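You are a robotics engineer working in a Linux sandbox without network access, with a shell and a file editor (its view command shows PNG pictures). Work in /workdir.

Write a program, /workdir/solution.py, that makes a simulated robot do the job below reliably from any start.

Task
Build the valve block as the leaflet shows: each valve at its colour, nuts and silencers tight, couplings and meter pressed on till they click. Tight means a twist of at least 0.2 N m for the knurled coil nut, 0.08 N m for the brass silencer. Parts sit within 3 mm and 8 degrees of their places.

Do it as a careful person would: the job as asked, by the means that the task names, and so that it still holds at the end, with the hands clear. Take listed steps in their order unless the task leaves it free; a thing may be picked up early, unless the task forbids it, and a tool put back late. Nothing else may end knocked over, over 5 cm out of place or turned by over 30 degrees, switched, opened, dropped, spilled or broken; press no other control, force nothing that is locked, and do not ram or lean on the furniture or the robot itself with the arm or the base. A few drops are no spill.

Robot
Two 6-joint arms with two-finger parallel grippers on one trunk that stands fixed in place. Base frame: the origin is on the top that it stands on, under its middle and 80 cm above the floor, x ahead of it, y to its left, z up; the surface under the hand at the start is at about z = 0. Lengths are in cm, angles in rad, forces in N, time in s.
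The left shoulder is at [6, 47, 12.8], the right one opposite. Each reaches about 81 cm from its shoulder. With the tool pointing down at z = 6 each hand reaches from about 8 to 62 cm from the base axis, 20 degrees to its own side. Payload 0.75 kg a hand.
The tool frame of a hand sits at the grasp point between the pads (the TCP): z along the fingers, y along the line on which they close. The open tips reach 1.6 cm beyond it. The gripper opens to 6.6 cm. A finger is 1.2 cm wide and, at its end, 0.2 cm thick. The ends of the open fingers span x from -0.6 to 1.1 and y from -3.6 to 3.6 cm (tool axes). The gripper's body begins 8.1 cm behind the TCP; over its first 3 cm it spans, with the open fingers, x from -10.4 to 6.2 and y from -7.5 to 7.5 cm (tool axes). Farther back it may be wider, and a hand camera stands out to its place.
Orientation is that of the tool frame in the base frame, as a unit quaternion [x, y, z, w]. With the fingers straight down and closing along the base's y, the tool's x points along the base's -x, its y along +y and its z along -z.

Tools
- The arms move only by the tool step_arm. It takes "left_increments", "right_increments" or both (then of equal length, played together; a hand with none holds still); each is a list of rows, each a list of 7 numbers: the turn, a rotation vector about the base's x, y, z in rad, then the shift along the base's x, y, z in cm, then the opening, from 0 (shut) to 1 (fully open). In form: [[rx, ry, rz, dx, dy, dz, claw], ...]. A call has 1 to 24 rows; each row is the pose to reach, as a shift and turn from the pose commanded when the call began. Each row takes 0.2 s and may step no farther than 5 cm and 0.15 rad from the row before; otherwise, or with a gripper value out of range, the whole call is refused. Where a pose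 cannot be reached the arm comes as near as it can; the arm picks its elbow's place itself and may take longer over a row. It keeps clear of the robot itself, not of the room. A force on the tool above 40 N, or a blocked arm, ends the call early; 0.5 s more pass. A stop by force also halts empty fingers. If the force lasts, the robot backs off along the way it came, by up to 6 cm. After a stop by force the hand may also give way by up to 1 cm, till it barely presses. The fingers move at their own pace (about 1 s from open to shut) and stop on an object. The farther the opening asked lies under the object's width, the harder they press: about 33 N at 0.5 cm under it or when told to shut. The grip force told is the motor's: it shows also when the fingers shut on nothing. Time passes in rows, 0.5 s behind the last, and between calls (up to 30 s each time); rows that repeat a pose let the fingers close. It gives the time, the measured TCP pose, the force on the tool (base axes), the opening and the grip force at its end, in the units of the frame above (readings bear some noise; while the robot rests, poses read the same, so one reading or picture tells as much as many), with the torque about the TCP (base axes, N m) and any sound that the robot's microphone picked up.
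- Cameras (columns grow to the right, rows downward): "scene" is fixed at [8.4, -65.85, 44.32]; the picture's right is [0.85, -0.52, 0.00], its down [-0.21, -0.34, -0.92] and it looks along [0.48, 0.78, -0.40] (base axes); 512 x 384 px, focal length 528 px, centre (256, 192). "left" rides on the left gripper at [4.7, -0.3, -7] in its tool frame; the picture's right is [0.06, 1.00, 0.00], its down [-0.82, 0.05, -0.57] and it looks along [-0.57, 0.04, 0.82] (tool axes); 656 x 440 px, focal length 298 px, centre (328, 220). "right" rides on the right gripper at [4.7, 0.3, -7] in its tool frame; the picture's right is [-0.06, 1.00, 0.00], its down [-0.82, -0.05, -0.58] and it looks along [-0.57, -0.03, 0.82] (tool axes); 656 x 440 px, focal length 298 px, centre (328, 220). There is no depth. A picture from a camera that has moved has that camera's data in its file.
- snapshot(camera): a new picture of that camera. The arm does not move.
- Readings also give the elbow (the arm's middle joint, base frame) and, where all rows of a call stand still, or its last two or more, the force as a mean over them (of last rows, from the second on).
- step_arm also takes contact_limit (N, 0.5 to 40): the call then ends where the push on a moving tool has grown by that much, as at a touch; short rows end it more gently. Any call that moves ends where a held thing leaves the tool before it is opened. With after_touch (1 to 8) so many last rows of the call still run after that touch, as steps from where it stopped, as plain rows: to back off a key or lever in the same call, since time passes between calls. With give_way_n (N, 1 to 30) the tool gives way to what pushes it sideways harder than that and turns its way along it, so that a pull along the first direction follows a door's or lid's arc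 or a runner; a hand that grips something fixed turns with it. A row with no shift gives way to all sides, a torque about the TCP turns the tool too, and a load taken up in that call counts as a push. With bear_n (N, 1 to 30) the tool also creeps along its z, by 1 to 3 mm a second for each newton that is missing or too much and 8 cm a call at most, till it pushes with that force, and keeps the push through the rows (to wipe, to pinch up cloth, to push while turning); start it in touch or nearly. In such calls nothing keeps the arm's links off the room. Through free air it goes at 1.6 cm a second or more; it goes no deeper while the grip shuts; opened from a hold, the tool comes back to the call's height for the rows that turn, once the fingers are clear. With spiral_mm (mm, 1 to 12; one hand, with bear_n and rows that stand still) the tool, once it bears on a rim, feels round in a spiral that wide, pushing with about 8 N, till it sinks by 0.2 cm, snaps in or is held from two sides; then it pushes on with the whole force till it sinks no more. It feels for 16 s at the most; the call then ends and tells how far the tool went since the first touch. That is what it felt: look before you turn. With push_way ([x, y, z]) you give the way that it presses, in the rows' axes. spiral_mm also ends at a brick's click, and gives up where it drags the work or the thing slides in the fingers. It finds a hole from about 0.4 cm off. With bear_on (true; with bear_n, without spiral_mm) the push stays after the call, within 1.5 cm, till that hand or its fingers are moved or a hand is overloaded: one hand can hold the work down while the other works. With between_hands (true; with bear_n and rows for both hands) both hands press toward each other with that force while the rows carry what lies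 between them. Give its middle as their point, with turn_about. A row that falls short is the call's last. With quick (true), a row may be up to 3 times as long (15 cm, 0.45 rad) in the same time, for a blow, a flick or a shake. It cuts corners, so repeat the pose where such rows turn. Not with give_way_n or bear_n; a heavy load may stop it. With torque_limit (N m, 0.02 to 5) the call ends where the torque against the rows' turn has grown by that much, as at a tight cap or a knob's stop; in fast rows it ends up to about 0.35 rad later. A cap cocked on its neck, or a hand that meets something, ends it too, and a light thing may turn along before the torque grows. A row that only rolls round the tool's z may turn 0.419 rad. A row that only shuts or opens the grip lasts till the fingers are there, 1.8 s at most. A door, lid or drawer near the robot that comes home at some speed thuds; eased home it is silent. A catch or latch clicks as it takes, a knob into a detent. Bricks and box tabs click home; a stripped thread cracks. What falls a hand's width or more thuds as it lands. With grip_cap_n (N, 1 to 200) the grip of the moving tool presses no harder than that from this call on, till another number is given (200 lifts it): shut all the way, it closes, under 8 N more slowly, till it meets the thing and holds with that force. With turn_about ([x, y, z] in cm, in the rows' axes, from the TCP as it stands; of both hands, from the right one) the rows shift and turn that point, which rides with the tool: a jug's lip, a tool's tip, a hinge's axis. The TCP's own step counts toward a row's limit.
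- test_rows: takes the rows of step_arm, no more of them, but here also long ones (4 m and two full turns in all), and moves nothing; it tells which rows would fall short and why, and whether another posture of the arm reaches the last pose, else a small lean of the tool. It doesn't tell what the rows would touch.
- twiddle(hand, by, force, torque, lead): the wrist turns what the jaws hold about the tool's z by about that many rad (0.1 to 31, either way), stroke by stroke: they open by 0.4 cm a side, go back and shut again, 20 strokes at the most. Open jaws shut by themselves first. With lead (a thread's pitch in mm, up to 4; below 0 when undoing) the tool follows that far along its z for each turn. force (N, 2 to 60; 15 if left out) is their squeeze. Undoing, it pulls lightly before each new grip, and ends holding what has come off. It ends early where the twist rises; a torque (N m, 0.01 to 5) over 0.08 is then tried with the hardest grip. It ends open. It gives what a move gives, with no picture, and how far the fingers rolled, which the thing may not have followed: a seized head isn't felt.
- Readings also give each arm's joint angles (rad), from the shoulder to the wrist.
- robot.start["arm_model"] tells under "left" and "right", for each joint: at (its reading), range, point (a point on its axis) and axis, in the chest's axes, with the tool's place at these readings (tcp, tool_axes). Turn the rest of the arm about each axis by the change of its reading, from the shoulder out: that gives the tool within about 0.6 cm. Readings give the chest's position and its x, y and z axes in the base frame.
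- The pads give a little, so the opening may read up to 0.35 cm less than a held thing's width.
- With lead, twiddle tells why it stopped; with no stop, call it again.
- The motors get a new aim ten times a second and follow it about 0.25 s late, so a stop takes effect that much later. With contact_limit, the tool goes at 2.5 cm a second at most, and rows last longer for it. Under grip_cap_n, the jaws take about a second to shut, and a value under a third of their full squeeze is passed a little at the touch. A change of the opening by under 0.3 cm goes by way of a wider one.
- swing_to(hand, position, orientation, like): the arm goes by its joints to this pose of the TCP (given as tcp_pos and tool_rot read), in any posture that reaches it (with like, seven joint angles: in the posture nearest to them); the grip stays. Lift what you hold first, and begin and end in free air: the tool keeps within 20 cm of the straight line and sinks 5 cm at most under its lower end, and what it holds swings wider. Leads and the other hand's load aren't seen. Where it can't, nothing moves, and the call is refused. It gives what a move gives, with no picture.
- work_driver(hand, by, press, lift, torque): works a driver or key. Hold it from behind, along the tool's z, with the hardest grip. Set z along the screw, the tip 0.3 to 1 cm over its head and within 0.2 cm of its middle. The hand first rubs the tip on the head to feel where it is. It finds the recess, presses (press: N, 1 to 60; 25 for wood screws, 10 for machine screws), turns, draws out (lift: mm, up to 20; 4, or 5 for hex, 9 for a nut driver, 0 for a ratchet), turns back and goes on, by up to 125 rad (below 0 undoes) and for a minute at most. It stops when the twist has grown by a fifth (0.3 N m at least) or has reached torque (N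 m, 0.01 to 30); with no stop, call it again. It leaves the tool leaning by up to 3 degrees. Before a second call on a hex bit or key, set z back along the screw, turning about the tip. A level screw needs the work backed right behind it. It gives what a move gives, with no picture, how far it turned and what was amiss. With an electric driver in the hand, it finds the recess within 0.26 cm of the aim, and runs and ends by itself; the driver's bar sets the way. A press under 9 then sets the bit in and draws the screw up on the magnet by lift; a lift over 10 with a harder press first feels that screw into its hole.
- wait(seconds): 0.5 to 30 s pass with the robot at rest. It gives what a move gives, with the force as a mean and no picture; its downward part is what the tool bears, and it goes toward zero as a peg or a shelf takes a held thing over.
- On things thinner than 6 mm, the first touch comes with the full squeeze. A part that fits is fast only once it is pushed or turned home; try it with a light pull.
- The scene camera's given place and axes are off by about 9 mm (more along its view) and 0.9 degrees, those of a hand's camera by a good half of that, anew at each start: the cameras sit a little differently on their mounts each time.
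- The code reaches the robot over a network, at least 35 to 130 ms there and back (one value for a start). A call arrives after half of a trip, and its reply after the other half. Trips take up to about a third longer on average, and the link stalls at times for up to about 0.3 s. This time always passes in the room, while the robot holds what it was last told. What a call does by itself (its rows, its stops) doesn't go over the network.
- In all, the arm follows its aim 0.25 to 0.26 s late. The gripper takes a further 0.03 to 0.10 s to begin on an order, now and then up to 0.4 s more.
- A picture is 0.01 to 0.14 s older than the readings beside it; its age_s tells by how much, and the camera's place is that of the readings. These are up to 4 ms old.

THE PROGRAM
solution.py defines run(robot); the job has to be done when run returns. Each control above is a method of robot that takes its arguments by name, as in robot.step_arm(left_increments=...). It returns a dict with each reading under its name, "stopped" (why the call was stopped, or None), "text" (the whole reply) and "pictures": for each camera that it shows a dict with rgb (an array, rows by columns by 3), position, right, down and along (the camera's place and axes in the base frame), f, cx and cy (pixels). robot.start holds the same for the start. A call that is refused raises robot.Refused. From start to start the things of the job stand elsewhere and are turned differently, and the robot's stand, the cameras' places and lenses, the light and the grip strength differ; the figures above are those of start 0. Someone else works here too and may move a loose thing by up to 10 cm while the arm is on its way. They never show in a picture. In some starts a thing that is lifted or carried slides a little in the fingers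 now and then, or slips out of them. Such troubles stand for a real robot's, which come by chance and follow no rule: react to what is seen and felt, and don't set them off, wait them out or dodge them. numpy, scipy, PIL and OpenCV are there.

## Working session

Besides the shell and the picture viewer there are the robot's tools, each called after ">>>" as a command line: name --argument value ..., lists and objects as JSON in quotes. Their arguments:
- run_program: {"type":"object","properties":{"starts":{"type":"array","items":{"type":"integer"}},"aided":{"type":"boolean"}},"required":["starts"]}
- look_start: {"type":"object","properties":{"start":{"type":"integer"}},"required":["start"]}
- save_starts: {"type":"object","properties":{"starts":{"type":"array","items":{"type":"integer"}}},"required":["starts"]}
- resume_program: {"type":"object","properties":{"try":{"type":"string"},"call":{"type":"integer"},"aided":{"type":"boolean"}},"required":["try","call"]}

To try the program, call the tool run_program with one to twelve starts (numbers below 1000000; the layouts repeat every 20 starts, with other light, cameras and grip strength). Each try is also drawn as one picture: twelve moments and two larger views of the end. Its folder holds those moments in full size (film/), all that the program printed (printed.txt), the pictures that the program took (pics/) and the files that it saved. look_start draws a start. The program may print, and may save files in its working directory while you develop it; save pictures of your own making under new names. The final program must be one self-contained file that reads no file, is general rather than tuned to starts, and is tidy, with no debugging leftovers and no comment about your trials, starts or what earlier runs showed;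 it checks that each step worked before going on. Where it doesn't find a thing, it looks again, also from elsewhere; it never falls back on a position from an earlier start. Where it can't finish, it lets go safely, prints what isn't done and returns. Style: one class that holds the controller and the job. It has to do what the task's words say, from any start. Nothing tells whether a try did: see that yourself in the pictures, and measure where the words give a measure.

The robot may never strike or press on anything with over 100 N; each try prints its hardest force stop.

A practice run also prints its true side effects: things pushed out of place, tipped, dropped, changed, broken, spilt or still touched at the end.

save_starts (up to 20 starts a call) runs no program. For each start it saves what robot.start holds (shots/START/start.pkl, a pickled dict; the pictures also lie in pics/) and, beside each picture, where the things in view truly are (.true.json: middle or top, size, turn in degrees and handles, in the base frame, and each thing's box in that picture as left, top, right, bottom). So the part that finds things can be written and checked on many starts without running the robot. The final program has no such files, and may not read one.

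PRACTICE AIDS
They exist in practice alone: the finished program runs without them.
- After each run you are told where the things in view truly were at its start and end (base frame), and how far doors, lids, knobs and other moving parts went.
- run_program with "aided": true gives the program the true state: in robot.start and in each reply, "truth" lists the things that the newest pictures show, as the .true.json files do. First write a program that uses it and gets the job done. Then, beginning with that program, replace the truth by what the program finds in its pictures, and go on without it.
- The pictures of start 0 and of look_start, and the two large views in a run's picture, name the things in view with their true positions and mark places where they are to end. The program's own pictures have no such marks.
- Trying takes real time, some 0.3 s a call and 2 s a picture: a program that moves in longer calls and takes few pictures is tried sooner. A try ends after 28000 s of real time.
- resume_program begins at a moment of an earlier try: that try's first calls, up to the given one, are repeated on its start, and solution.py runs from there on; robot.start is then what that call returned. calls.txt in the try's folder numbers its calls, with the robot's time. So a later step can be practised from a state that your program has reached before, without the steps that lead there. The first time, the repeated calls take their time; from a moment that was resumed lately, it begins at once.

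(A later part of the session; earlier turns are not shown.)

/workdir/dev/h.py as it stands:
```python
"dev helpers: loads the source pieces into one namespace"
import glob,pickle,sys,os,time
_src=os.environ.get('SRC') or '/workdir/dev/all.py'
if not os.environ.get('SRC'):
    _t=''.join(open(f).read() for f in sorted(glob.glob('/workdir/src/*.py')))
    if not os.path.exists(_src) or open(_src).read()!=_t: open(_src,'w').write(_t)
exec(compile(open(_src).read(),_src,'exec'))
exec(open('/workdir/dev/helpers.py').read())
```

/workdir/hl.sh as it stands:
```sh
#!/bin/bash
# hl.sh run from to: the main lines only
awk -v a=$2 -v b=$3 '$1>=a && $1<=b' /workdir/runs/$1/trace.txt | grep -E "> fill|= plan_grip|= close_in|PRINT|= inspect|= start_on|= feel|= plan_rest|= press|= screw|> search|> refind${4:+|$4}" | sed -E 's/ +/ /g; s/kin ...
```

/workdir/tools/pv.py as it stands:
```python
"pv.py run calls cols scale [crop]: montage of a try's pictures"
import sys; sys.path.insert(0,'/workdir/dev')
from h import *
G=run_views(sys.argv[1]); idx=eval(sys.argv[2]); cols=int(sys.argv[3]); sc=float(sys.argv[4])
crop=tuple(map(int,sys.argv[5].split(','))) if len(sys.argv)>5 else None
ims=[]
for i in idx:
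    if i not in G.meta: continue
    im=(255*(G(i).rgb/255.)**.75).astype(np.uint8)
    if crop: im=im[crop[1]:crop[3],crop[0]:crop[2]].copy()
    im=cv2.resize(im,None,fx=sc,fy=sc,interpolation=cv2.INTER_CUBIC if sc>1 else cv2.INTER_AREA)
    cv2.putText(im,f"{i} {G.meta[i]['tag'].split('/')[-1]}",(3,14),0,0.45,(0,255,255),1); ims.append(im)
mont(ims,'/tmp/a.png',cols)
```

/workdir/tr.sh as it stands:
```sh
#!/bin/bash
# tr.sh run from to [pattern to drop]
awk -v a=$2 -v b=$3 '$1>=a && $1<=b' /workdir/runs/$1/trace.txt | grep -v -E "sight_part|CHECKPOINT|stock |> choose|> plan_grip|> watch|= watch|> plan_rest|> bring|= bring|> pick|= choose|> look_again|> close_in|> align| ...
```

```bash
cd /workdir; ls runs/020_start507/film | head -20; ./hl.sh 020_start513 270 760 "sight_part" | cut -c1-170 | grep -v "> sight_part"
```

```text
00_0s.png
01_50s.png
02_104s.png
03_169s.png
04_273s.png
05_435s.png
06_710s.png
07_880s.png
08_1083s.png
09_1359s.png
10_1675s.png
11_2058s.png
 270 372.4 = close_in {coil pose=<0.22 0.00 2.48 y-30 t0.0> w2.86} 
 273 377.5 = start_on_peg False 
 273 377.5 = plan_rest <0.06 24.52 -2.14 y15 t0.0> 
 281 389.8 = plan_grip {cost=0.34 left grip=<0.26 -0.15 2.45 y-30 t0.0> direct=True w3.00 room=2.77} 
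 283 391.6 = sight_part {pose=<0.27 24.40 -2.19 y-2 t1.1> score=0.70 count=125.20 level=-2.20 inverted=0 merit=0.70} 
 283 391.6 = plan_grip {cost=0.03 left grip=<0.29 -0.08 2.45 y-15 t0.0> direct=True w3.00 room=2.77} 
 287 396.3 = close_in {coil pose=<0.33 0.00 2.35 y-15 t0.0> w2.86} 
 289 401.3 PRINT coil: it slipped out of the fingers
 293 403.7 > search coil
 318 428.0 = sight_part {pose=<19.08 32.01 -3.06 y1 t3.8> score=0.89 count=58.60 level=-3.10 inverted=0 merit=0.78} 
 318 428.0 = sight_part {pose=<5.82 19.31 -2.18 y5 t1.6> score=0.31 count=48.50 level=-2.20 inverted=0 merit=0.12} 
 318 428.0 = sight_part {pose=<19.48 -8.27 -3.07 y5 t3.5> score=0.83 count=57.00 level=-3.10 inverted=0 merit=0.55} 
 318 428.0 = sight_part {pose=<-15.63 -43.43 -4.49 y-1 t1.4> score=0.08 count=80.20 level=-4.50 inverted=0 merit=0.03} 
 318 428.0 = sight_part {pose=<19.28 -14.73 -3.09 y0 t0.9> score=0.26 count=55.40 level=-3.10 inverted=0 merit=0.15} 
 318 428.0 = sight_part {pose=<19.19 -21.23 -3.09 y6 t1.5> score=0.35 count=60.60 level=-3.10 inverted=0 merit=0.20} 
 318 428.0 = sight_part {pose=<17.10 -26.10 -3.10 y-1 t1.0> score=0.26 count=64.20 level=-3.10 inverted=0 merit=0.14} 
 318 428.0 = sight_part {pose=<-0.35 10.32 0.05 y-4 t4.3> score=0.35 count=74.20 level=0 inverted=0 merit=0.29} 
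 318 428.0 = sight_part {pose=<32.19 -12.22 -3.09 y-0 t2.4> score=0.38 count=39.70 level=-3.10 inverted=0 merit=0.15} 
 318 428.0 = sight_part {pose=<19.81 32.33 -3.08 y0 t2.3> score=0.41 count=50.00 level=-3.10 inverted=0.06 merit=0.20} 
 318 428.0 = sight_part {pose=<20.45 -8.28 -3.07 y1 t3.2> score=0.45 count=46.00 level=-3.10 inverted=0.05 merit=0.30} 
 318 428.0 = sight_part {pose=<19.20 -15.00 -3.07 y0 t2.9> score=0.73 count=46.00 level=-3.10 inverted=0 merit=0.64} 
 318 428.0 = sight_part {pose=<19.01 -21.56 -3.07 y-3 t2.7> score=0.79 count=51.50 level=-3.10 inverted=0 merit=0.70} 
 318 428.0 = sight_part {pose=<17.29 -26.28 -1.60 y179 t3.3> score=0.48 count=52.90 level=-3.10 inverted=0 merit=0.37} 
 318 428.0 = sight_part {pose=<5.10 18.99 -0.73 y-173 t0.7> score=0.45 count=49.60 level=-2.20 inverted=0 merit=0.13} 
 318 428.0 = sight_part {pose=<-0.74 10.03 1.46 y178 t1.0> score=0.16 count=64.80 level=0 inverted=0 merit=0.13} 
 318 428.0 = sight_part {pose=<32.33 -12.54 -3.09 y1 t0.7> score=0.34 count=31.50 level=-3.10 inverted=0 merit=0.10} 
 318 428.0 = sight_part {pose=<2.25 -25.33 -2.20 y0 t0.4> score=0.80 count=34.00 level=-2.20 inverted=0 merit=0.80} 
 318 428.0 = sight_part {pose=<11.29 -13.73 -2.19 y-3 t1.5> score=0.85 count=36.60 level=-2.20 inverted=0 merit=0.85} 
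 318 428.0 = sight_part {pose=<4.57 -21.32 -2.19 y-1 t0.8> score=0.78 count=33.40 level=-2.20 inverted=0 merit=0.78} 
 318 428.0 = sight_part {pose=<-4.32 46.67 -4.50 y1 t0.5> score=0.14 count=29.20 level=-4.50 inverted=0 merit=0.02} 
 318 428.0 = sight_part {pose=<3.80 46.17 -4.49 y-0 t0.9> score=0.13 count=31.20 level=-4.50 inverted=0 merit=0.02} 
 318 428.0 = sight_part {pose=<-6.15 -28.64 -2.16 y24 t3.1> score=0.57 count=39.30 level=-2.20 inverted=0 merit=0.56} 
 318 428.0 = sight_part {pose=<-4.46 -16.84 -2.17 y41 t2.8> score=0.54 count=47.90 level=-2.20 inverted=0 merit=0.54} 
 318 428.0 = sight_part {pose=<8.93 -44.23 -3.10 y-0 t0.1> score=0.16 count=21.80 level=-3.10 inverted=0 merit=0.05} 
 318 428.0 = sight_part {pose=<5.27 18.51 -2.19 y1 t0.5> score=0.76 count=110.00 level=-2.20 inverted=0 merit=0.76} 
 318 428.0 = sight_part {pose=<-16.03 -48.58 -4.48 y-5 t1.7> score=0.14 count=188.00 level=-4.50 inverted=0 merit=0.08} 
 318 428.0 = sight_part {pose=<-15.71 -44.00 -4.50 y-1 t1.0> score=0.11 count=183.00 level=-4.50 inverted=0 merit=0.05} 
 318 428.0 = sight_part {pose=<18.95 31.80 -3.07 y-0 t2.3> score=0.22 count=130.00 level=-3.10 inverted=0 merit=0.14} 
 318 428.0 = sight_part {pose=<19.04 -8.04 -3.04 y4 t3.7> score=0.22 count=121.00 level=-3.10 inverted=0 merit=0.11} 
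 318 428.0 = sight_part {pose=<0.00 9.65 0.04 y-1 t1.4> score=0.17 count=170.00 level=0 inverted=0 merit=0.14} 
 318 428.0 = sight_part {pose=<37.34 27.09 -4.50 y0 t0.4> score=0.23 count=79.50 level=-4.50 inverted=0 merit=0.09} 
 318 428.0 = sight_part {pose=<32.39 -11.43 -3.08 y-0 t1.9> score=0.15 count=84.00 level=-3.10 inverted=0 merit=0.05} 
 318 428.0 = sight_part {pose=<19.04 -14.97 -3.07 y-3 t2.1> score=0.13 count=119.00 level=-3.10 inverted=0 merit=0.06} 
 318 428.0 = sight_part {pose=<18.59 -22.01 -3.09 y6 t0.7> score=0.13 count=136.00 level=-3.10 inverted=0 merit=0.06} 
 318 428.0 = sight_part {pose=<19.48 -8.27 -3.07 y5 t3.5> score=0.83 count=57.00 level=-3.10 inverted=0 merit=0.55} 
 318 428.0 = sight_part {pose=<-15.77 -43.22 -4.09 y8 t18.2> score=0.19 count=80.20 level=-4.50 inverted=0 merit=0.06} 
 318 428.0 = sight_part {pose=<15.44 -25.65 -1.80 y-4 t61.3> score=0.49 count=44.00 level=-3.10 inverted=0 merit=0.27} 
 318 428.0 = sight_part {pose=<-0.85 9.01 1.50 y62 t86.7> score=0.59 count=51.00 level=0 inverted=0 merit=0.49} 
 318 428.0 = sight_part {pose=<29.69 -12.06 -2.04 y-3 t46.5> score=0.59 count=29.00 level=-3.10 inverted=0 merit=0.20} 
 318 428.0 = sight_part {pose=<20.57 -8.07 -2.90 y-0 t14.2> score=0.52 count=48.00 level=-3.10 inverted=0 merit=0.50} 
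 318 428.0 = sight_part {pose=<18.07 -26.18 -1.75 y-175 t93.3> score=0.70 count=49.50 level=-3.10 inverted=0 merit=0.57} 
 318 428.0 = sight_part {pose=<0.69 9.93 1.28 y153 t90.1> score=0.48 count=53.50 level=0 inverted=0 merit=0.40} 
 318 428.0 = sight_part {pose=<32.33 -12.54 -3.09 y1 t0.7> score=0.34 count=31.50 level=-3.10 inverted=0 merit=0.10} 
 318 428.0 = sight_part {pose=<-6.15 -28.64 -2.16 y24 t3.1> score=0.57 count=39.30 level=-2.20 inverted=0 merit=0.56} 
 318 428.0 = sight_part {pose=<-4.46 -16.84 -2.17 y41 t2.8> score=0.54 count=47.90 level=-2.20 inverted=0 merit=0.54} 
 318 428.0 = sight_part {pose=<8.29 -44.91 -2.38 y63 t50.5> score=0.22 count=19.90 level=-3.10 inverted=0 merit=0.12} 
 318 428.0 = sight_part {pose=<0.45 11.16 1.53 y-120 t91.1> score=0.67 count=51.60 level=0 inverted=0 merit=0.56} 
 318 428.0 = sight_part {pose=<30.07 -9.63 -2.44 y1 t28.9> score=0.47 count=26.00 level=-3.10 inverted=0 merit=0.15} 
 318 428.0 = plan_grip {cost=7.43 left grip=<-0.57 0.00 2.32 y-0 t50.0> direct=False w3.00 room=0.24} 
 323 448.7 = sight_part {pose=<-0.79 9.02 1.46 y66 t83.4> score=0.58 count=49.00 level=0 inverted=0 merit=0.48} 
 323 448.7 = plan_grip {cost=6.15 left grip=<-0.41 0.00 2.41 y-0 t40.0> direct=False w3.00 room=0.44} 
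 325 453.8 = sight_part {pose=<0.64 11.46 1.54 y-112 t91.1> score=0.52 count=123.90 level=0 inverted=0 merit=0.43} 
 325 453.8 = plan_grip {cost=7.74 left grip=<-0.57 -0.08 2.32 y8 t50.0> direct=False w3.00 room=0.20} 
 334 464.6 = close_in {coil pose=<1.52 0.00 1.97 y8 t50.0> w2.86} 
 335 466.5 = plan_rest <-1.17 24.59 -2.34 y-23 t0.0> 
 341 481.1 = plan_grip {cost=0.65 left grip=<0.30 0.00 2.45 y0 t0.0> direct=True w3.00 room=3.63} 
 343 486.0 = sight_part {pose=<-0.73 24.62 -2.19 y0 t1.4> score=0.72 count=124.90 level=-2.20 inverted=0 merit=0.72} 
 343 486.0 = plan_grip {cost=0.15 left grip=<0.29 -0.08 2.45 y-15 t0.0> direct=True w3.00 room=3.31} 
 349 492.8 = close_in {coil pose=<0.41 0.00 2.42 y-15 t0.0> w2.82} 
 359 503.6 = feel_for_peg True 
 359 503.6 = start_on_peg True 
 364 510.8 = inspect <-0.00 6.00 3.02 y-0 t0.0> 
 364 510.8 PRINT coil fitted
 364 510.8 > fill coil@(0, -6.0, 3.2)
 364 510.8 = plan_grip {cost=3.82 right grip=<-0.06 -0.02 2.49 y15 t20.0> direct=False w3.00 room=1.47} 
 367 517.6 = sight_part {pose=<19.69 -8.42 -3.04 y10 t2.9> score=0.77 count=126.80 level=-3.10 inverted=0 merit=0.55} 
 367 517.6 = plan_grip {cost=3.95 right grip=<-0.06 -0.02 2.49 y15 t20.0> direct=False w3.00 room=1.31} 
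 372 523.6 = close_in {coil pose=<0.97 0.00 2.25 y15 t20.0> w2.89} 
 373 525.4 = plan_rest <12.64 -20.38 -2.20 y-0 t0.0> 
 374 527.6 PRINT coil: it slipped out of the fingers
 374 527.6 > search coil
 399 551.8 = sight_part {pose=<19.07 32.09 -3.07 y6 t3.8> score=0.89 count=60.90 level=-3.10 inverted=0 merit=0.77} 
 399 551.8 = sight_part {pose=<5.96 18.76 -2.17 y-1 t2.6> score=0.38 count=49.50 level=-2.20 inverted=0 merit=0.19} 
 399 551.8 = sight_part {pose=<19.99 -8.30 -3.09 y8 t3.7> score=0.79 count=55.70 level=-3.10 inverted=0 merit=0.52} 
 399 551.8 = sight_part {pose=<19.07 -21.41 -3.04 y-10 t4.8> score=0.41 count=60.90 level=-3.10 inverted=0 merit=0.24} 
 399 551.8 = sight_part {pose=<19.32 -14.70 -3.09 y-1 t1.9> score=0.23 count=55.40 level=-3.10 inverted=0 merit=0.13} 
 399 551.8 = sight_part {pose=<17.19 -25.94 -3.07 y-3 t3.1> score=0.32 count=63.50 level=-3.10 inverted=0 merit=0.17} 
 399 551.8 = sight_part {pose=<32.11 -12.15 -3.09 y1 t1.5> score=0.40 count=39.70 level=-3.10 inverted=0 merit=0.17} 
 399 551.8 = sight_part {pose=<19.65 32.18 -3.08 y-2 t3.1> score=0.34 count=51.00 level=-3.10 inverted=0 merit=0.23} 
 399 551.8 = sight_part {pose=<20.97 -8.36 -3.07 y2 t3.1> score=0.45 count=45.50 level=-3.10 inverted=0.07 merit=0.28} 
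 399 551.8 = sight_part {pose=<19.23 -14.99 -3.08 y13 t2.4> score=0.75 count=46.00 level=-3.10 inverted=0 merit=0.65} 
 399 551.8 = sight_part {pose=<19.04 -21.54 -3.07 y-3 t3.5> score=0.75 count=51.50 level=-3.10 inverted=0 merit=0.67} 
 399 551.8 = sight_part {pose=<17.28 -26.26 -1.61 y178 t2.6> score=0.54 count=53.20 level=-3.10 inverted=0 merit=0.41} 
 399 551.8 = sight_part {pose=<5.00 19.20 -0.74 y-177 t0.9> score=0.41 count=50.60 level=-2.20 inverted=0 merit=0.13} 
 399 551.8 = sight_part {pose=<33.16 -12.53 -4.50 y1 t0.5> score=0.36 count=31.00 level=-4.50 inverted=0 merit=0.09} 
 399 551.8 = sight_part {pose=<2.28 -25.36 -2.19 y2 t1.3> score=0.79 count=34.00 level=-2.20 inverted=0 merit=0.79} 
 399 551.8 = sight_part {pose=<11.27 -13.70 -2.18 y3 t1.7> score=0.81 count=36.40 level=-2.20 inverted=0 merit=0.81} 
 399 551.8 = sight_part {pose=<4.57 -21.24 -2.19 y-1 t0.8> score=0.74 count=25.00 level=-2.20 inverted=0 merit=0.74} 
 399 551.8 = sight_part {pose=<-3.19 45.39 -4.50 y1 t0.3> score=0.19 count=38.60 level=-4.50 inverted=0 merit=0.06} 
 399 551.8 = sight_part {pose=<-5.10 46.01 -4.50 y1 t0.6> score=0.16 count=30.20 level=-4.50 inverted=0 merit=0.04} 
 399 551.8 = sight_part {pose=<-4.44 -16.79 -2.17 y42 t3.2> score=0.54 count=50.20 level=-2.20 inverted=0 merit=0.54} 
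 399 551.8 = sight_part {pose=<-6.18 -28.61 -2.17 y27 t2.1> score=0.61 count=39.30 level=-2.20 inverted=0 merit=0.59} 
 399 551.8 = sight_part {pose=<10.18 -44.02 -3.10 y-0 t0.1> score=0.10 count=54.20 level=-3.10 inverted=0 merit=0.02} 
 399 551.8 = sight_part {pose=<5.37 18.60 -2.18 y2 t1.2> score=0.68 count=112.50 level=-2.20 inverted=0 merit=0.44} 
 399 551.8 = sight_part {pose=<18.93 32.08 -3.10 y6 t0.6> score=0.20 count=133.00 level=-3.10 inverted=0 merit=0.13} 
 399 551.8 = sight_part {pose=<19.64 -8.45 -3.08 y-0 t1.7> score=0.21 count=119.00 level=-3.10 inverted=0 merit=0.11} 
 399 551.8 = sight_part {pose=<37.12 27.03 -4.48 y-0 t2.3> score=0.22 count=81.00 level=-4.50 inverted=0 merit=0.08} 
 399 551.8 = sight_part {pose=<32.78 -11.72 -4.47 y0 t2.9> score=0.19 count=83.50 level=-4.50 inverted=0 merit=0.08} 
 399 551.8 = sight_part {pose=<19.17 -22.12 -3.01 y1 t7.7> score=0.17 count=138.00 level=-3.10 inverted=0 merit=0.08} 
 399 551.8 = sight_part {pose=<19.16 -14.86 -3.09 y-2 t0.9> score=0.13 count=119.00 level=-3.10 inverted=0 merit=0.06} 
 399 551.8 = sight_part {pose=<17.21 -26.27 -3.08 y-1 t1.3> score=0.15 count=139.00 level=-3.10 inverted=0 merit=0.06} 
 399 551.8 = sight_part {pose=<6.00 19.98 -1.15 y-98 t45.6> score=0.60 count=50.30 level=-2.20 inverted=0 merit=0.27} 
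 399 551.8 = sight_part {pose=<19.96 -8.36 -2.99 y11 t5.6> score=0.82 count=54.70 level=-3.10 inverted=0 merit=0.54} 
 399 551.8 = sight_part {pose=<17.81 -26.05 -2.68 y-11 t18.3> score=0.44 count=62.80 level=-3.10 inverted=0 merit=0.24} 
 399 551.8 = sight_part {pose=<32.11 -12.15 -3.09 y1 t1.5> score=0.40 count=39.70 level=-3.10 inverted=0 merit=0.17} 
 399 551.8 = sight_part {pose=<21.08 -8.16 -2.90 y4 t13.7> score=0.48 count=47.00 level=-3.10 inverted=0 merit=0.45} 
 399 551.8 = sight_part {pose=<16.27 -26.26 -1.82 y1 t90.1> score=0.70 count=40.80 level=-3.10 inverted=0 merit=0.59} 
 399 551.8 = sight_part {pose=<5.04 19.41 -0.50 y180 t13.4> score=0.50 count=48.20 level=-2.20 inverted=0 merit=0.15} 
 399 551.8 = sight_part {pose=<33.16 -12.53 -4.50 y1 t0.5> score=0.36 count=31.00 level=-4.50 inverted=0 merit=0.09} 
 399 551.8 = sight_part {pose=<-4.44 -16.79 -2.17 y42 t3.2> score=0.54 count=50.20 level=-2.20 inverted=0 merit=0.54} 
 399 551.8 = sight_part {pose=<-6.18 -28.61 -2.17 y27 t2.1> score=0.61 count=39.30 level=-2.20 inverted=0 merit=0.59} 
 399 551.8 = sight_part {pose=<10.18 -44.02 -3.10 y-0 t0.1> score=0.10 count=54.20 level=-3.10 inverted=0 merit=0.02} 
 399 551.8 = sight_part {pose=<5.37 18.60 -2.18 y2 t1.2> score=0.68 count=112.50 level=-2.20 inverted=0 merit=0.44} 
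 399 551.8 = sight_part {pose=<20.19 -7.77 0.22 y2 t1.4> score=0.38 count=51.00 level=-3.10 inverted=0 merit=0.20} 
 399 551.8 = sight_part {pose=<37.12 27.03 -4.48 y-0 t2.3> score=0.22 count=81.00 level=-4.50 inverted=0 merit=0.08} 
 399 551.8 = sight_part {pose=<33.91 -11.74 -1.01 y-179 t92.2> score=0.31 count=86.00 level=-3.10 inverted=0 merit=0.14} 
 399 551.8 = sight_part {pose=<14.85 -26.37 -1.42 y1 t53.1> score=0.32 count=56.50 level=-2.20 inverted=0 merit=0.14} 
 399 551.8 = sight_part {pose=<5.21 18.54 -2.19 y1 t0.8> score=0.71 count=104.50 level=-2.20 inverted=0 merit=0.44} 
 399 551.8 = sight_part {pose=<38.09 24.99 -2.45 y102 t91.1> score=0.43 count=68.50 level=-4.50 inverted=0 merit=0.14} 
 399 551.8 = sight_part {pose=<33.16 -9.59 -2.97 y-1 t7.5> score=0.33 count=80.00 level=-3.10 inverted=0 merit=0.15} 
 399 551.8 = sight_part {pose=<5.37 18.60 -2.18 y2 t1.2> score=0.68 count=112.50 level=-2.20 inverted=0 merit=0.44} 
 399 551.8 = sight_part {pose=<5.21 18.54 -2.19 y1 t0.8> score=0.71 count=104.50 level=-2.20 inverted=0 merit=0.44} 
 399 551.8 = sight_part {pose=<37.12 27.03 -4.48 y-0 t2.3> score=0.22 count=81.00 level=-4.50 inverted=0 merit=0.08} 
 399 551.8 = sight_part {pose=<38.09 24.99 -2.45 y102 t91.1> score=0.43 count=68.50 level=-4.50 inverted=0 merit=0.14} 
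 399 551.8 = sight_part {pose=<33.91 -11.74 -1.01 y-179 t92.2> score=0.31 count=86.00 level=-3.10 inverted=0 merit=0.14} 
 399 551.8 = sight_part {pose=<33.16 -9.59 -2.97 y-1 t7.5> score=0.33 count=80.00 level=-3.10 inverted=0 merit=0.15} 
 399 551.8 = plan_grip {cost=3.86 right grip=<-0.06 0.00 2.49 y0 t20.0> direct=False w3.00 room=1.47} 
 402 571.3 = sight_part {pose=<19.88 -8.48 -3.07 y-0 t2.9> score=0.68 count=128.10 level=-3.10 inverted=0 merit=0.47} 
 402 571.3 = plan_grip {cost=3.89 right grip=<-0.06 -0.02 2.49 y15 t20.0> direct=False w3.00 room=1.27} 
 407 577.3 = close_in {coil pose=<1.05 0.00 2.28 y15 t20.0> w2.86} 
 408 579.2 = plan_rest <12.41 -21.84 -2.30 y-0 t0.0> 
 416 592.5 = plan_grip {cost=0.37 right grip=<0.29 0.08 2.45 y15 t0.0> direct=True w3.00 room=2.24} 
 418 595.2 = sight_part {pose=<12.83 -21.68 -2.19 y2 t1.1> score=0.81 count=122.60 level=-2.20 inverted=0 merit=0.81} 
 418 595.2 = plan_grip {cost=0.04 right grip=<0.29 0.08 2.45 y15 t0.0> direct=True w3.00 room=1.94} 
 422 599.8 = close_in {coil pose=<0.34 0.00 2.44 y15 t0.0> w2.86} 
 435 621.3 = feel_for_peg True 
 435 621.3 = start_on_peg True 
 440 628.3 = inspect <0.00 -6.00 3.18 y-0 t0.0> 
 440 628.3 PRINT coil fitted
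 440 628.3 > fill coil@(0, 0.0, 3.2)
 440 628.3 = plan_grip {cost=0.06 left grip=<0.26 -0.15 2.45 y-30 t0.0> direct=True w3.00 room=13.69} 
 443 634.9 = sight_part {pose=<19.05 32.29 -3.08 y-1 t2.0> score=0.91 count=123.90 level=-3.10 inverted=0 merit=0.88} 
 443 634.9 = plan_grip {cost=0.15 left grip=<0.29 -0.08 2.45 y-15 t0.0> direct=True w3.00 room=12.79} 
 450 642.9 = close_in {coil pose=<0.43 0.00 2.48 y-15 t0.0> w2.89} 
 462 656.5 = feel_for_peg True 
 462 656.5 = start_on_peg True 
 467 663.7 = inspect <-0.00 0.00 3.26 y-0 t0.0> 
 467 663.7 PRINT coil fitted
 467 663.7 > fill nut@(0, 6.0, 5.8)
 467 663.7 = plan_grip {cost=3.44 right grip=<-0.09 0.00 2.00 y0 t10.0> direct=False w2.60 room=1.58} 
 470 670.7 = sight_part {pose=<19.45 -15.16 -3.07 y2 t2.3> score=0.79 count=104.50 level=-3.10 inverted=0 merit=0.71} 
 470 670.7 = plan_grip {cost=3.47 right grip=<-0.09 -0.02 2.00 y15 t10.0> direct=False w2.60 room=1.35} 
 475 676.3 = close_in {nut pose=<0.31 0.00 2.05 y15 t10.0> w2.41} 
 476 678.1 = plan_rest <-8.50 -0.98 -2.20 y0 t0.0> 
 482 689.0 = plan_grip {cost=0.08 left grip=<0.08 -0.02 2.00 y-15 t0.0> direct=True w2.60 room=0.78} 
 485 696.6 = sight_part {pose=<-8.60 -0.78 -2.16 y8 t2.5> score=0.90 count=118.50 level=-2.20 inverted=0 merit=0.86} 
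 485 696.6 = plan_grip {cost=0.22 left grip=<0.07 -0.04 2.00 y-30 t0.0> direct=True w2.60 room=0.78} 
 493 705.2 = close_in {nut pose=<0.16 -0.00 2.00 y-30 t0.0> w2.45} 
 506 719.9 = feel_for_peg True 
 506 719.9 = start_on_peg True
 514 733.3 = close_in {nut pose=<0.02 0.00 1.93 y104 t0.0> w2.41} 
 519 744.7 = close_in {nut pose=<0.01 -0.00 2.14 y103 t0.0> w2.45} 
 527 759.0 = close_in {nut pose=<0.14 -0.00 1.97 y103 t0.0> w2.48} 
 534 772.2 = close_in {nut pose=<0.08 0.00 1.94 y103 t0.0> w2.48} 
 541 785.8 = close_in {nut pose=<-0.04 0.00 2.13 y103 t0.0> w2.48} 
 548 799.2 = close_in {nut pose=<-0.00 0.00 1.98 y103 t0.0> w2.48} 
 552 810.0 = screw_home True 
 555 812.5 = inspect <-0.00 6.00 5.71 y0 t0.0>
 555 812.5 PRINT nut fitted
 555 812.5 > fill nut@(0, -6.0, 5.8)
 555 812.5 = plan_grip {cost=6.37 right grip=<-0.97 -0.00 1.25 y0 t100.0> direct=False w2.60 room=0.82} 
 559 825.5 = sight_part {pose=<16.09 -26.83 -1.80 y5 t90.7> score=0.75 count=31.50 level=-3.10 inverted=0 merit=0.63} 
 559 825.5 = plan_grip {cost=6.38 right grip=<-0.97 0.02 1.25 y-1 t100.0> direct=False w2.60 room=1.08} 
 566 833.4 = close_in {nut pose=<1.06 0.00 1.08 y1 t100.0> w2.41} 
 567 835.2 = plan_rest <11.80 -26.66 -1.84 y46 t27.0> 
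 575 852.3 = plan_grip {cost=0.61 right grip=<0.07 -0.04 2.00 y-30 t0.0> direct=True w2.60 room=3.50} 
 578 859.1 = sight_part {pose=<11.76 -26.48 -2.15 y-1 t4.6> score=0.81 count=113.00 level=-2.20 inverted=0 merit=0.81} 
 578 859.1 = plan_grip {cost=0.12 right grip=<0.08 0.02 2.00 y15 t0.0> direct=True w2.60 room=3.50} 
 585 867.1 = close_in {nut pose=<0.13 0.00 1.87 y15 t0.0> w2.41} 
 597 881.1 = feel_for_peg True 
 597 881.1 = start_on_peg True
 607 893.9 = close_in {nut pose=<0.10 0.00 1.89 y-140 t0.0> w2.45} 
 613 906.3 = close_in {nut pose=<0.12 0.00 2.01 y-140 t0.0> w2.45} 
 623 922.0 = close_in {nut pose=<0.02 0.00 1.95 y-140 t0.0> w2.45} 
 629 933.3 = close_in {nut pose=<0.03 0.00 1.87 y-140 t0.0> w2.48} 
 636 945.7 = close_in {nut pose=<0.05 0.00 1.88 y-140 t0.0> w2.48} 
 641 957.7 = close_in {nut pose=<0.14 0.00 1.91 y-140 t0.0> w2.48} 
 648 970.0 = close_in {nut pose=<-0.04 0.00 2.05 y-140 t0.0> w2.48} 
 654 981.3 = screw_home True
 657 985.8 = inspect <-0.00 -6.00 5.78 y-0 t0.0>
 657 985.8 PRINT nut fitted
 657 985.8 > fill nut@(0, 0.0, 5.8)
 657 985.8 = plan_grip {cost=0.04 right grip=<0.08 0.02 2.00 y15 t0.0> direct=True w2.60 room=3.73} 
 659 991.3 = sight_part {pose=<19.24 -21.53 -3.09 y4 t1.5> score=0.79 count=110.50 level=-3.10 inverted=0 merit=0.75} 
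 659 991.3 = plan_grip {cost=0.12 right grip=<0.08 0.02 2.00 y15 t0.0> direct=True w2.60 room=3.56} 
 665 998.2 = close_in {nut pose=<0.15 0.00 1.86 y15 t0.0> w2.45} 
 680 1017.6 = feel_for_peg True 
 680 1017.6 = start_on_peg True
 688 1028.1 PRINT nut: it isn't between the fingers
 695 1044.5 > search nut
 720 1068.9 = sight_part {pose=<5.32 19.36 -0.70 y-179 t2.5> score=0.43 count=48.50 level=-2.20 inverted=0 merit=0.14} 
 720 1068.9 = sight_part {pose=<34.57 -12.67 -4.50 y-0 t0.4> score=0.38 count=30.50 level=-4.50 inverted=0 merit=0.11} 
 720 1068.9 = sight_part {pose=<11.53 -13.79 -2.19 y-0 t1.2> score=0.81 count=36.40 level=-2.20 inverted=0 merit=0.81} 
 720 1068.9 = sight_part {pose=<2.51 -25.38 -2.19 y1 t1.2> score=0.80 count=34.00 level=-2.20 inverted=0 merit=0.80} 
 720 1068.9 = sight_part {pose=<4.84 -21.30 -2.20 y-3 t0.5> score=0.78 count=33.40 level=-2.20 inverted=0 merit=0.78} 
 720 1068.9 = sight_part {pose=<-2.98 45.36 -4.50 y-0 t0.4> score=0.21 count=37.60 level=-4.50 inverted=0 merit=0.06} 
 720 1068.9 = sight_part {pose=<6.64 46.82 -4.50 y-0 t0.3> score=0.22 count=29.20 level=-4.50 inverted=0 merit=0.04} 
 720 1068.9 = sight_part {pose=<3.96 46.37 -4.50 y-0 t0.5> score=0.17 count=31.20 level=-4.50 inverted=0 merit=0.03} 
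 720 1068.9 = sight_part {pose=<-4.24 -16.95 -2.18 y25 t2.3> score=0.54 count=49.20 level=-2.20 inverted=0 merit=0.53} 
 720 1068.9 = sight_part {pose=<-5.89 -28.71 -2.17 y21 t2.4> score=0.60 count=39.30 level=-2.20 inverted=0 merit=0.58} 
 720 1068.9 = sight_part {pose=<10.29 -43.90 -3.10 y39 t0.5> score=0.08 count=42.00 level=-3.10 inverted=0 merit=0.01} 
 720 1068.9 = sight_part {pose=<5.63 18.65 -2.19 y-1 t0.9> score=0.73 count=119.00 level=-2.20 inverted=0 merit=0.73} 
 720 1068.9 = sight_part {pose=<32.90 -10.47 -4.48 y5 t0.4> score=0.21 count=80.50 level=-4.50 inverted=0 merit=0.07} 
 720 1068.9 = sight_part {pose=<37.49 27.51 -4.49 y2 t0.8> score=0.22 count=79.50 level=-4.50 inverted=0 merit=0.08} 
 720 1068.9 = sight_part {pose=<34.57 -12.67 -4.50 y-0 t0.4> score=0.38 count=30.50 level=-4.50 inverted=0 merit=0.11} 
 720 1068.9 = sight_part {pose=<-4.24 -16.95 -2.18 y25 t2.3> score=0.54 count=49.20 level=-2.20 inverted=0 merit=0.53} 
 720 1068.9 = sight_part {pose=<-5.89 -28.71 -2.17 y21 t2.4> score=0.60 count=39.30 level=-2.20 inverted=0 merit=0.58} 
 720 1068.9 = sight_part {pose=<9.19 -44.52 -2.16 y5 t90.8> score=0.19 count=38.00 level=-3.10 inverted=0 merit=0.08} 
 720 1068.9 = sight_part {pose=<34.57 -12.67 -4.50 y-0 t0.4> score=0.38 count=30.50 level=-4.50 inverted=0 merit=0.11} 
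 720 1068.9 = sight_part {pose=<33.49 -10.13 -4.30 y-3 t14.9> score=0.46 count=22.00 level=-4.50 inverted=0 merit=0.10} 
 749 1104.6 = sight_part {pose=<6.15 17.62 -2.19 y-3 t0.9> score=0.38 count=60.00 level=-2.20 inverted=0 merit=0.10} 
 749 1104.6 = sight_part {pose=<-15.73 -51.33 -4.50 y0 t0.3> score=0.25 count=52.50 level=-4.50 inverted=0 merit=0.09} 
 749 1104.6 = sight_part {pose=<-26.36 -38.61 -4.50 y1 t0.4> score=0.09 count=67.00 level=-4.50 inverted=0 merit=0.02} 
 749 1104.6 = sight_part {pose=<-14.75 -43.07 -4.49 y1 t0.6> score=0.21 count=51.50 level=-4.50 inverted=0 merit=0.06} 
 749 1104.6 = sight_part {pose=<-20.10 37.66 -4.50 y0 t0.3> score=0.09 count=58.50 level=-4.50 inverted=0 merit=0.02} 
 749 1104.6 = sight_part {pose=<-15.36 42.57 -4.50 y1 t0.2> score=0.13 count=70.50 level=-4.50 inverted=0 merit=0.03} 
 749 1104.6 = sight_part {pose=<-20.95 -39.54 -4.50 y0 t0.0> score=0.00 count=58.50 level=-4.50 inverted=0 merit=0.00} 
 749 1104.6 = sight_part {pose=<2.77 -25.56 -2.15 y8 t5.5> score=0.82 count=34.20 level=-2.20 inverted=0 merit=0.82} 
 749 1104.6 = sight_part {pose=<11.62 -13.79 -2.19 y-0 t0.9> score=0.80 count=36.40 level=-2.20 inverted=0 merit=0.80} 
 749 1104.6 = sight_part {pose=<5.00 -21.39 -2.18 y-0 t2.4> score=0.79 count=32.80 level=-2.20 inverted=0 merit=0.79} 
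 749 1104.6 = sight_part {pose=<-3.01 45.23 -4.49 y0 t0.6> score=0.20 count=29.80 level=-4.50 inverted=0 merit=0.05} 
 749 1104.6 = sight_part {pose=<6.04 45.62 -4.50 y0 t0.2> score=0.26 count=35.00 level=-4.50 inverted=0 merit=0.05} 
 749 1104.6 = sight_part {pose=<-4.13 -17.01 -2.17 y25 t2.4> score=0.54 count=49.20 level=-2.20 inverted=0 merit=0.53} 
 749 1104.6 = sight_part {pose=<-5.74 -28.78 -2.17 y18 t2.4> score=0.60 count=39.60 level=-2.20 inverted=0 merit=0.58} 
 749 1104.6 = sight_part {pose=<9.78 -44.25 -3.10 y4 t0.2> score=0.06 count=43.60 level=-3.10 inverted=0 merit=0.01} 
 749 1104.6 = sight_part {pose=<5.57 18.54 -2.18 y4 t1.0> score=0.72 count=157.00 level=-2.20 inverted=0 merit=0.72} 
 749 1104.6 = sight_part {pose=<-15.41 -44.56 -4.48 y-1 t1.2> score=0.13 count=138.00 level=-4.50 inverted=0 merit=0.06} 
 749 1104.6 = sight_part {pose=<-26.04 -37.82 -4.50 y-0 t0.4> score=0.05 count=129.00 level=-4.50 inverted=0 merit=0.03} 
 749 1104.6 = sight_part {pose=<37.48 27.61 -4.48 y2 t0.9> score=0.22 count=79.50 level=-4.50 inverted=0 merit=0.08} 
 749 1104.6 = sight_part {pose=<-20.88 37.90 -4.49 y-1 t0.5> score=0.07 count=156.00 level=-4.50 inverted=0 merit=0.03} 
 749 1104.6 = sight_part {pose=<-15.73 -51.33 -4.50 y0 t0.3> score=0.25 count=52.50 level=-4.50 inverted=0 merit=0.09} 
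 749 1104.6 = sight_part {pose=<-26.36 -38.61 -4.50 y1 t0.4> score=0.09 count=67.00 level=-4.50 inverted=0 merit=0.02} 
 749 1104.6 = sight_part {pose=<-14.75 -43.07 -4.49 y1 t0.6> score=0.21 count=51.50 level=-4.50 inverted=0 merit=0.06} 
 749 1104.6 = sight_part {pose=<-20.77 38.20 -3.22 y-73 t89.9> score=0.26 count=51.50 level=-4.50 inverted=0 merit=0.07} 
 749 1104.6 = sight_part {pose=<-15.36 42.57 -4.50 y1 t0.2> score=0.13 count=70.50 level=-4.50 inverted=0 merit=0.03} 
 749 1104.6 = sight_part {pose=<-20.95 -39.54 -4.50 y0 t0.0> score=0.00 count=58.50 level=-4.50 inverted=0 merit=0.00} 
 749 1104.6 = sight_part {pose=<-4.13 -17.01 -2.17 y25 t2.4> score=0.54 count=49.20 level=-2.20 inverted=0 merit=0.53} 
 749 1104.6 = sight_part {pose=<-5.74 -28.78 -2.17 y18 t2.4> score=0.60 count=39.60 level=-2.20 inverted=0 merit=0.58} 
 749 1104.6 = sight_part {pose=<9.78 -44.25 -3.10 y4 t0.2> score=0.06 count=43.60 level=-3.10 inverted=0 merit=0.01} 
 749 1104.6 = sight_part {pose=<-15.39 43.03 -4.49 y-0 t0.8> score=0.15 count=53.00 level=-4.50 inverted=0 merit=0.04} 
 749 1104.6 = sight_part {pose=<13.38 27.37 -2.17 y2 t2.6> score=0.35 count=47.00 level=-2.20 inverted=0.09 merit=0.08} 
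 749 1104.6 = sight_part {pose=<8.83 11.78 -0.79 y-15 t52.2> score=0.35 count=49.00 level=-1.50 inverted=0 merit=0.10} 
 749 1104.6 = sight_part {pose=<12.99 11.75 0.02 y-180 t3.7> score=0.27 count=47.40 level=-1.50 inverted=0 merit=0.09} 
 749 1104.6 = sight_part {pose=<-15.73 -51.33 -4.50 y0 t0.3> score=0.25 count=52.50 level=-4.50 inverted=0 merit=0.09} 
 749 1104.6 = sight_part {pose=<-26.36 -38.61 -4.50 y1 t0.4> score=0.09 count=67.00 level=-4.50 inverted=0 merit=0.02} 
 749 1104.6 = sight_part {pose=<-14.75 -43.07 -4.49 y1 t0.6> score=0.21 count=51.50 level=-4.50 inverted=0 merit=0.06} 
 749 1104.6 = sight_part {pose=<-20.77 38.20 -3.22 y-73 t89.9> score=0.26 count=51.50 level=-4.50 inverted=0 merit=0.07} 
 749 1104.6 = sight_part {pose=<-15.36 42.57 -4.50 y1 t0.2> score=0.13 count=70.50 level=-4.50 inverted=0 merit=0.03} 
 749 1104.6 = sight_part {pose=<-15.39 43.03 -4.49 y-0 t0.8> score=0.15 count=53.00 level=-4.50 inverted=0 merit=0.04} 
 749 1104.6 = sight_part {pose=<-20.95 -39.54 -4.50 y0 t0.0> score=0.00 count=58.50 level=-4.50 inverted=0 merit=0.00} 
 749 1104.6 = sight_part {pose=<13.38 27.37 -2.17 y2 t2.6> score=0.35 count=47.00 level=-2.20 inverted=0.09 merit=0.08} 
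 749 1104.6 = sight_part {pose=<13.24 27.41 -2.18 y-1 t2.3> score=0.39 count=44.50 level=-2.20 inverted=0.08 merit=0.11} 
 749 1104.6 = sight_part {pose=<8.83 11.78 -0.79 y-15 t52.2> score=0.35 count=49.00 level=-1.50 inverted=0 merit=0.10} 
 749 1104.6 = sight_part {pose=<10.77 11.83 -1.48 y1 t3.1> score=0.35 count=46.00 level=-1.50 inverted=0.05 merit=0.05} 
 749 1104.6 = sight_part {pose=<12.99 11.75 0.02 y-180 t3.7> score=0.27 count=47.40 level=-1.50 inverted=0 merit=0.09} 
 749 1104.6 = sight_part {pose=<13.55 11.67 -0.72 y-177 t1.7> score=0.29 count=40.10 level=-2.20 inverted=0 merit=0.08} 
 749 1104.6 PRINT nut: it isn't in sight
 749 1104.6 > search nut
```

View /workdir/runs/020_start507/film.png

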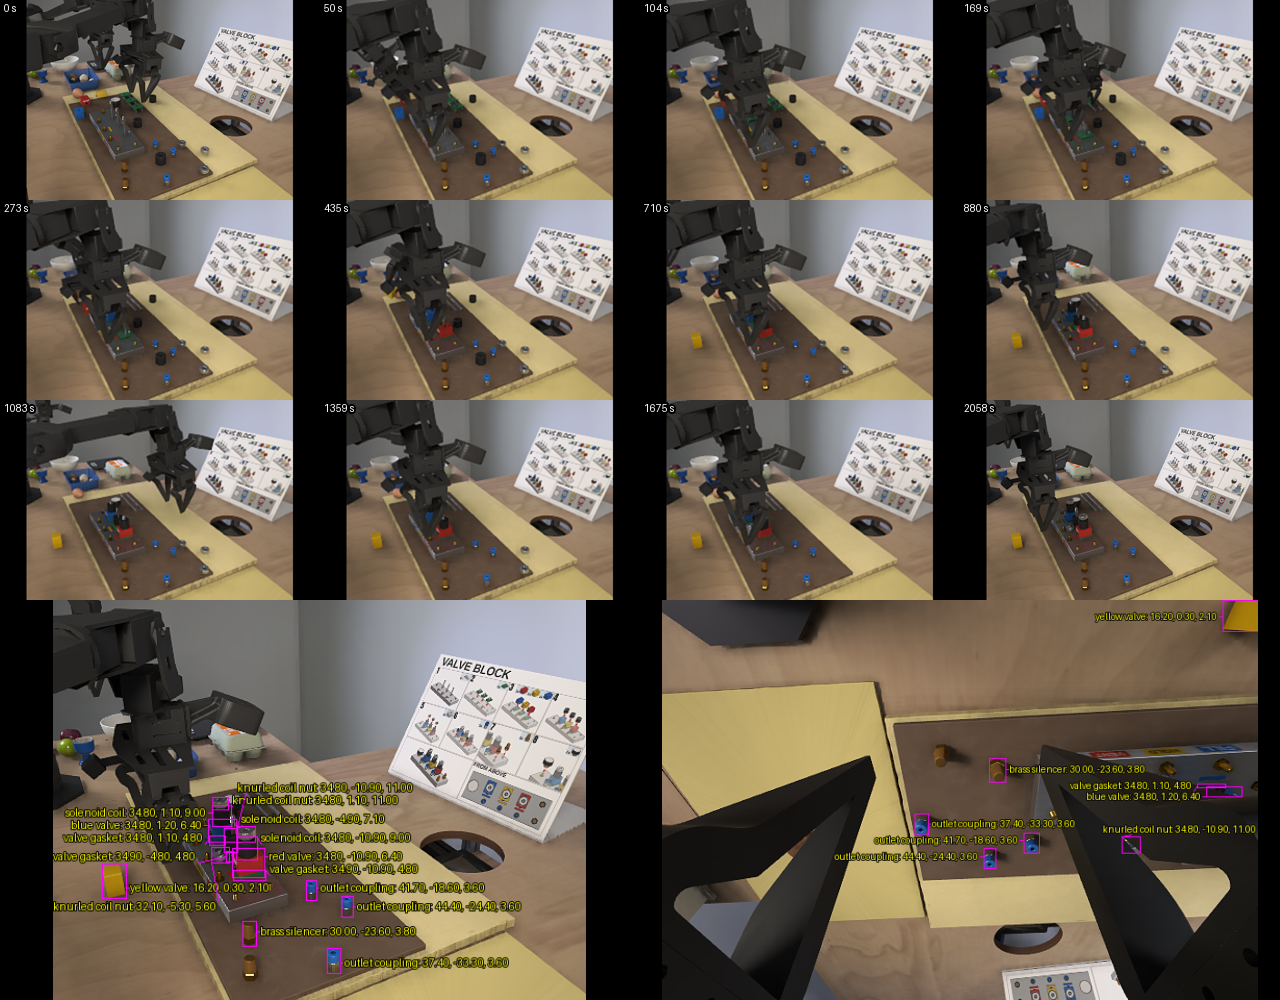

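```bash
cd /workdir; sed -i 's/| uniq -f2 | cut -c1-150/| uniq -f2 | cut -c1-150 | head -70/' hl.sh; ./tr.sh 020_start513 665 695 | cut -c1-175; python tools/pv.py 020_start513 "range(672,696)" 4 1.0 170,110,490,350
```

```text
 665 998.2 step r 1 <19.39 -21.47 -1.21 y19 t0.3> F [-5.2, -4.0, 1.2] Mz -0.03 w 2.45 q6 0.18/0.18 
 665 998.2 = close_in {kind=nut pose=<0.15 0.00 1.86 y15 t0.0> width=2.45} 
 666 1000.0 step r 6 <19.40 -21.46 2.78 y19 t0.7> F [0.5, 1.1, -5.6] Mz -0.02 w 2.45 q6 0.18/0.18 
 666 1000.0 = pick (right, True) 
 666 1000.0 > start_on_peg right nut@(0, 0.0, 5.8)
 667 1003.3 step r 12 <0.27 0.20 11.00 y1 t0.7> F [-8.9, -13.6, -4.2] Mz -0.01 w 2.41 q6 1.05/1.07 
 668 1003.3 held <0.15 -0.00 1.97 y15 t0.0> part at <0.19 0.22 9.16 y-14 t0.8> drift [0.09 0.04 0.13] TRUE [30.2, 0.1, 14.4] y-44.0 t1 foot 9.10
 669 1004.9 step r 2 <0.33 0.08 9.76 y-0 t1.6> F [9.8, 15.3, 3.0] Mz 0.02 w 2.41 q6 1.07/1.08 
 670 1006.1 step r 3 <0.11 -0.19 9.28 y-0 t0.2> F [9.7, 16.3, 2.3] Mz 0.02 w 2.41 q6 1.07/1.08 
 671 1007.2 step r 2 <0.01 -0.08 9.20 y-0 t0.1> F [4.8, 7.4, 2.2] Mz 0.0 w 2.41 q6 1.07/1.08 
 672 1008.2 step r 2 <0.01 -0.04 9.36 y0 t0.1> F [-5.1, -9.5, -4.0] Mz 0.01 w 2.41 q6 1.06/1.07 
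 673 1009.2 step r 2 <0.14 0.03 9.88 y0 t0.4> F [-7.0, -13.4, -4.1] Mz -0.05 w 2.41 q6 1.06/1.07 
 674 1009.2 held <0.15 -0.01 1.97 y15 t0.0> part at <0.02 0.04 7.90 y-15 t0.4> drift [ 0.02 -0.01 -0.01] TRUE [30.0, -0.1, 13.1] y-44.0 t0 foot 7.80
 674 1009.2 > feel_for_peg right nut@(0, 0.0, 5.8) <0.00 0.00 7.42 y-15 t0.0> 0
 675 1011.2 step r 4 <0.30 0.06 9.11 y0 t0.2> F [-6.0, -12.3, -2.3] Mz -0.01 w 2.41 q6 1.06/1.07 
 676 1012.4 step r 3 <0.31 0.07 9.11 y0 t0.2> F [-2.0, -2.9, 8.1] Mz -0.03 w 2.41 q6 1.06/1.07 
 677 1014.7 step r 8 {'bear_n': 6} <0.32 0.07 9.10 y0 t0.2> F [-1.3, -1.1, 9.6] Mz -0.01 w 2.41 q6 1.06/1.07 
 678 1014.7 held <0.15 -0.00 1.97 y15 t0.0> part at <0.17 0.05 7.11 y-15 t0.2> drift [-0. -0.01 -0.01] TRUE [30.2, -0.1, 12.3] y-44.0 t0 foot 7.10
 679 1016.0 step r 1 <0.30 0.08 9.08 y0 t0.1> F [3.2, 7.5, 11.1] Mz -0.04 w 2.41 q6 1.06/1.06 
 680 1017.6 step r 4 {'contact_limit': 11} <0.30 0.10 9.08 y0 t0.1> F [5.9, 10.9, 7.2] Mz -0.03 w 2.41 q6 1.06/1.06 row 4 : the force on the tool changed by as much as was ask
 680 1017.6 = feel_for_peg True 
 680 1017.6 = start_on_peg True [1.3s]
 680 1017.6 > screw_home right nut@(0, 0.0, 5.8)
 681 1019.8 step r 8 {'torque_limit': 0.15000000000000002} <0.31 -0.25 9.35 y-102 t2.8> F [-7.9, -13.7, -3.8] Mz 0.03 w 2.41 q6 2.85/2.85 
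 681 1019.8 > wind_back right nut@(0, 0.0, 5.8) 6.54
 682 1021.3 step r 1 <-0.10 -0.07 9.40 y-102 t2.7> F [2.1, 2.5, 0.6] Mz 0.0 w 4.05 q6 2.85/2.85 
 683 1024.8 step r 14 {'torque_limit': 0.25} <-0.03 -0.02 9.33 y-137 t3.5> F [-3.3, -5.4, 0.1] Mz -0.02 w 4.05 q6 -2.84/-2.85 
 683 1024.8 > regrip right nut@(0, 0.0, 5.8) <0.00 0.00 6.54 y0 t0.0>
 684 1026.0 step r 3 <-0.11 -0.07 7.40 y-136 t1.5> F [8.1, 16.9, 1.5] Mz 0.03 w 4.05 q6 -2.84/-2.86 
 685 1027.1 step r 2 <-0.02 -0.10 8.04 y-136 t0.7> F [7.5, 14.2, 1.3] Mz -0.01 w 4.05 q6 -2.85/-2.86 ['heard: thud, thud, thud']
 686 1028.1 step r 2 <-0.13 -0.08 8.43 y-137 t0.1> F [8.2, 16.2, 2.2] Mz 0.06 w 4.05 q6 -2.84/-2.85 
 688 1028.1 note close 0.26 <0.17 -0.37 6.54 y5 t0.7>
 688 1028.1 ! close_in Setback("it isn't between the fingers")
 688 1028.1 ! regrip Setback("it isn't between the fingers")
 688 1028.1 ! wind_back Setback("it isn't between the fingers")
 688 1028.1 ! screw_home Setback("it isn't between the fingers")
 688 1028.1 PRINT nut: it isn't between the fingers
 688 1028.1 > let_go nut@(0, 0.0, 5.8) True
 689 1030.5 step r 3 <-0.12 -0.04 8.51 y-137 t0.2> F [2.8, 6.2, 2.9] Mz -0.01 w 5.54 q6 -2.84/-2.85 
 690 1032.7 step r 8 <-0.09 0.14 14.25 y-137 t0.5> F [-8.6, -14.4, -5.5] Mz 0.02 w 5.54 q6 -2.84/-2.85 
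 690 1032.7 > return_to nut@(0, 0.0, 5.8)
 691 1038.2 step r 24 <0.02 0.09 9.98 y75 t3.3> F [10.4, 17.7, 2.9] Mz -0.04 w 4.05 q6 -0.27/-0.26 
 692 1041.2 step r 12 <0.23 -0.15 8.94 y-0 t1.7> F [5.1, 9.5, 0.7] Mz 0.03 w 4.05 q6 1.05/1.05 
 694 1044.5 step r 2 <-0.16 -0.02 11.28 y-0 t1.3> F [-6.3, -12.8, -4.6] Mz 0.0 w 4.05 q6 1.07/1.07 
 694 1044.5 > inspect right nut@(0, 0.0, 5.8)
 695 1044.5 note inspect 0.17 <-0.00 -0.00 5.39 y0 t0.0>
 695 1044.5 = return_to (right, None) [2.2s]
 695 1044.5 > search nut
```

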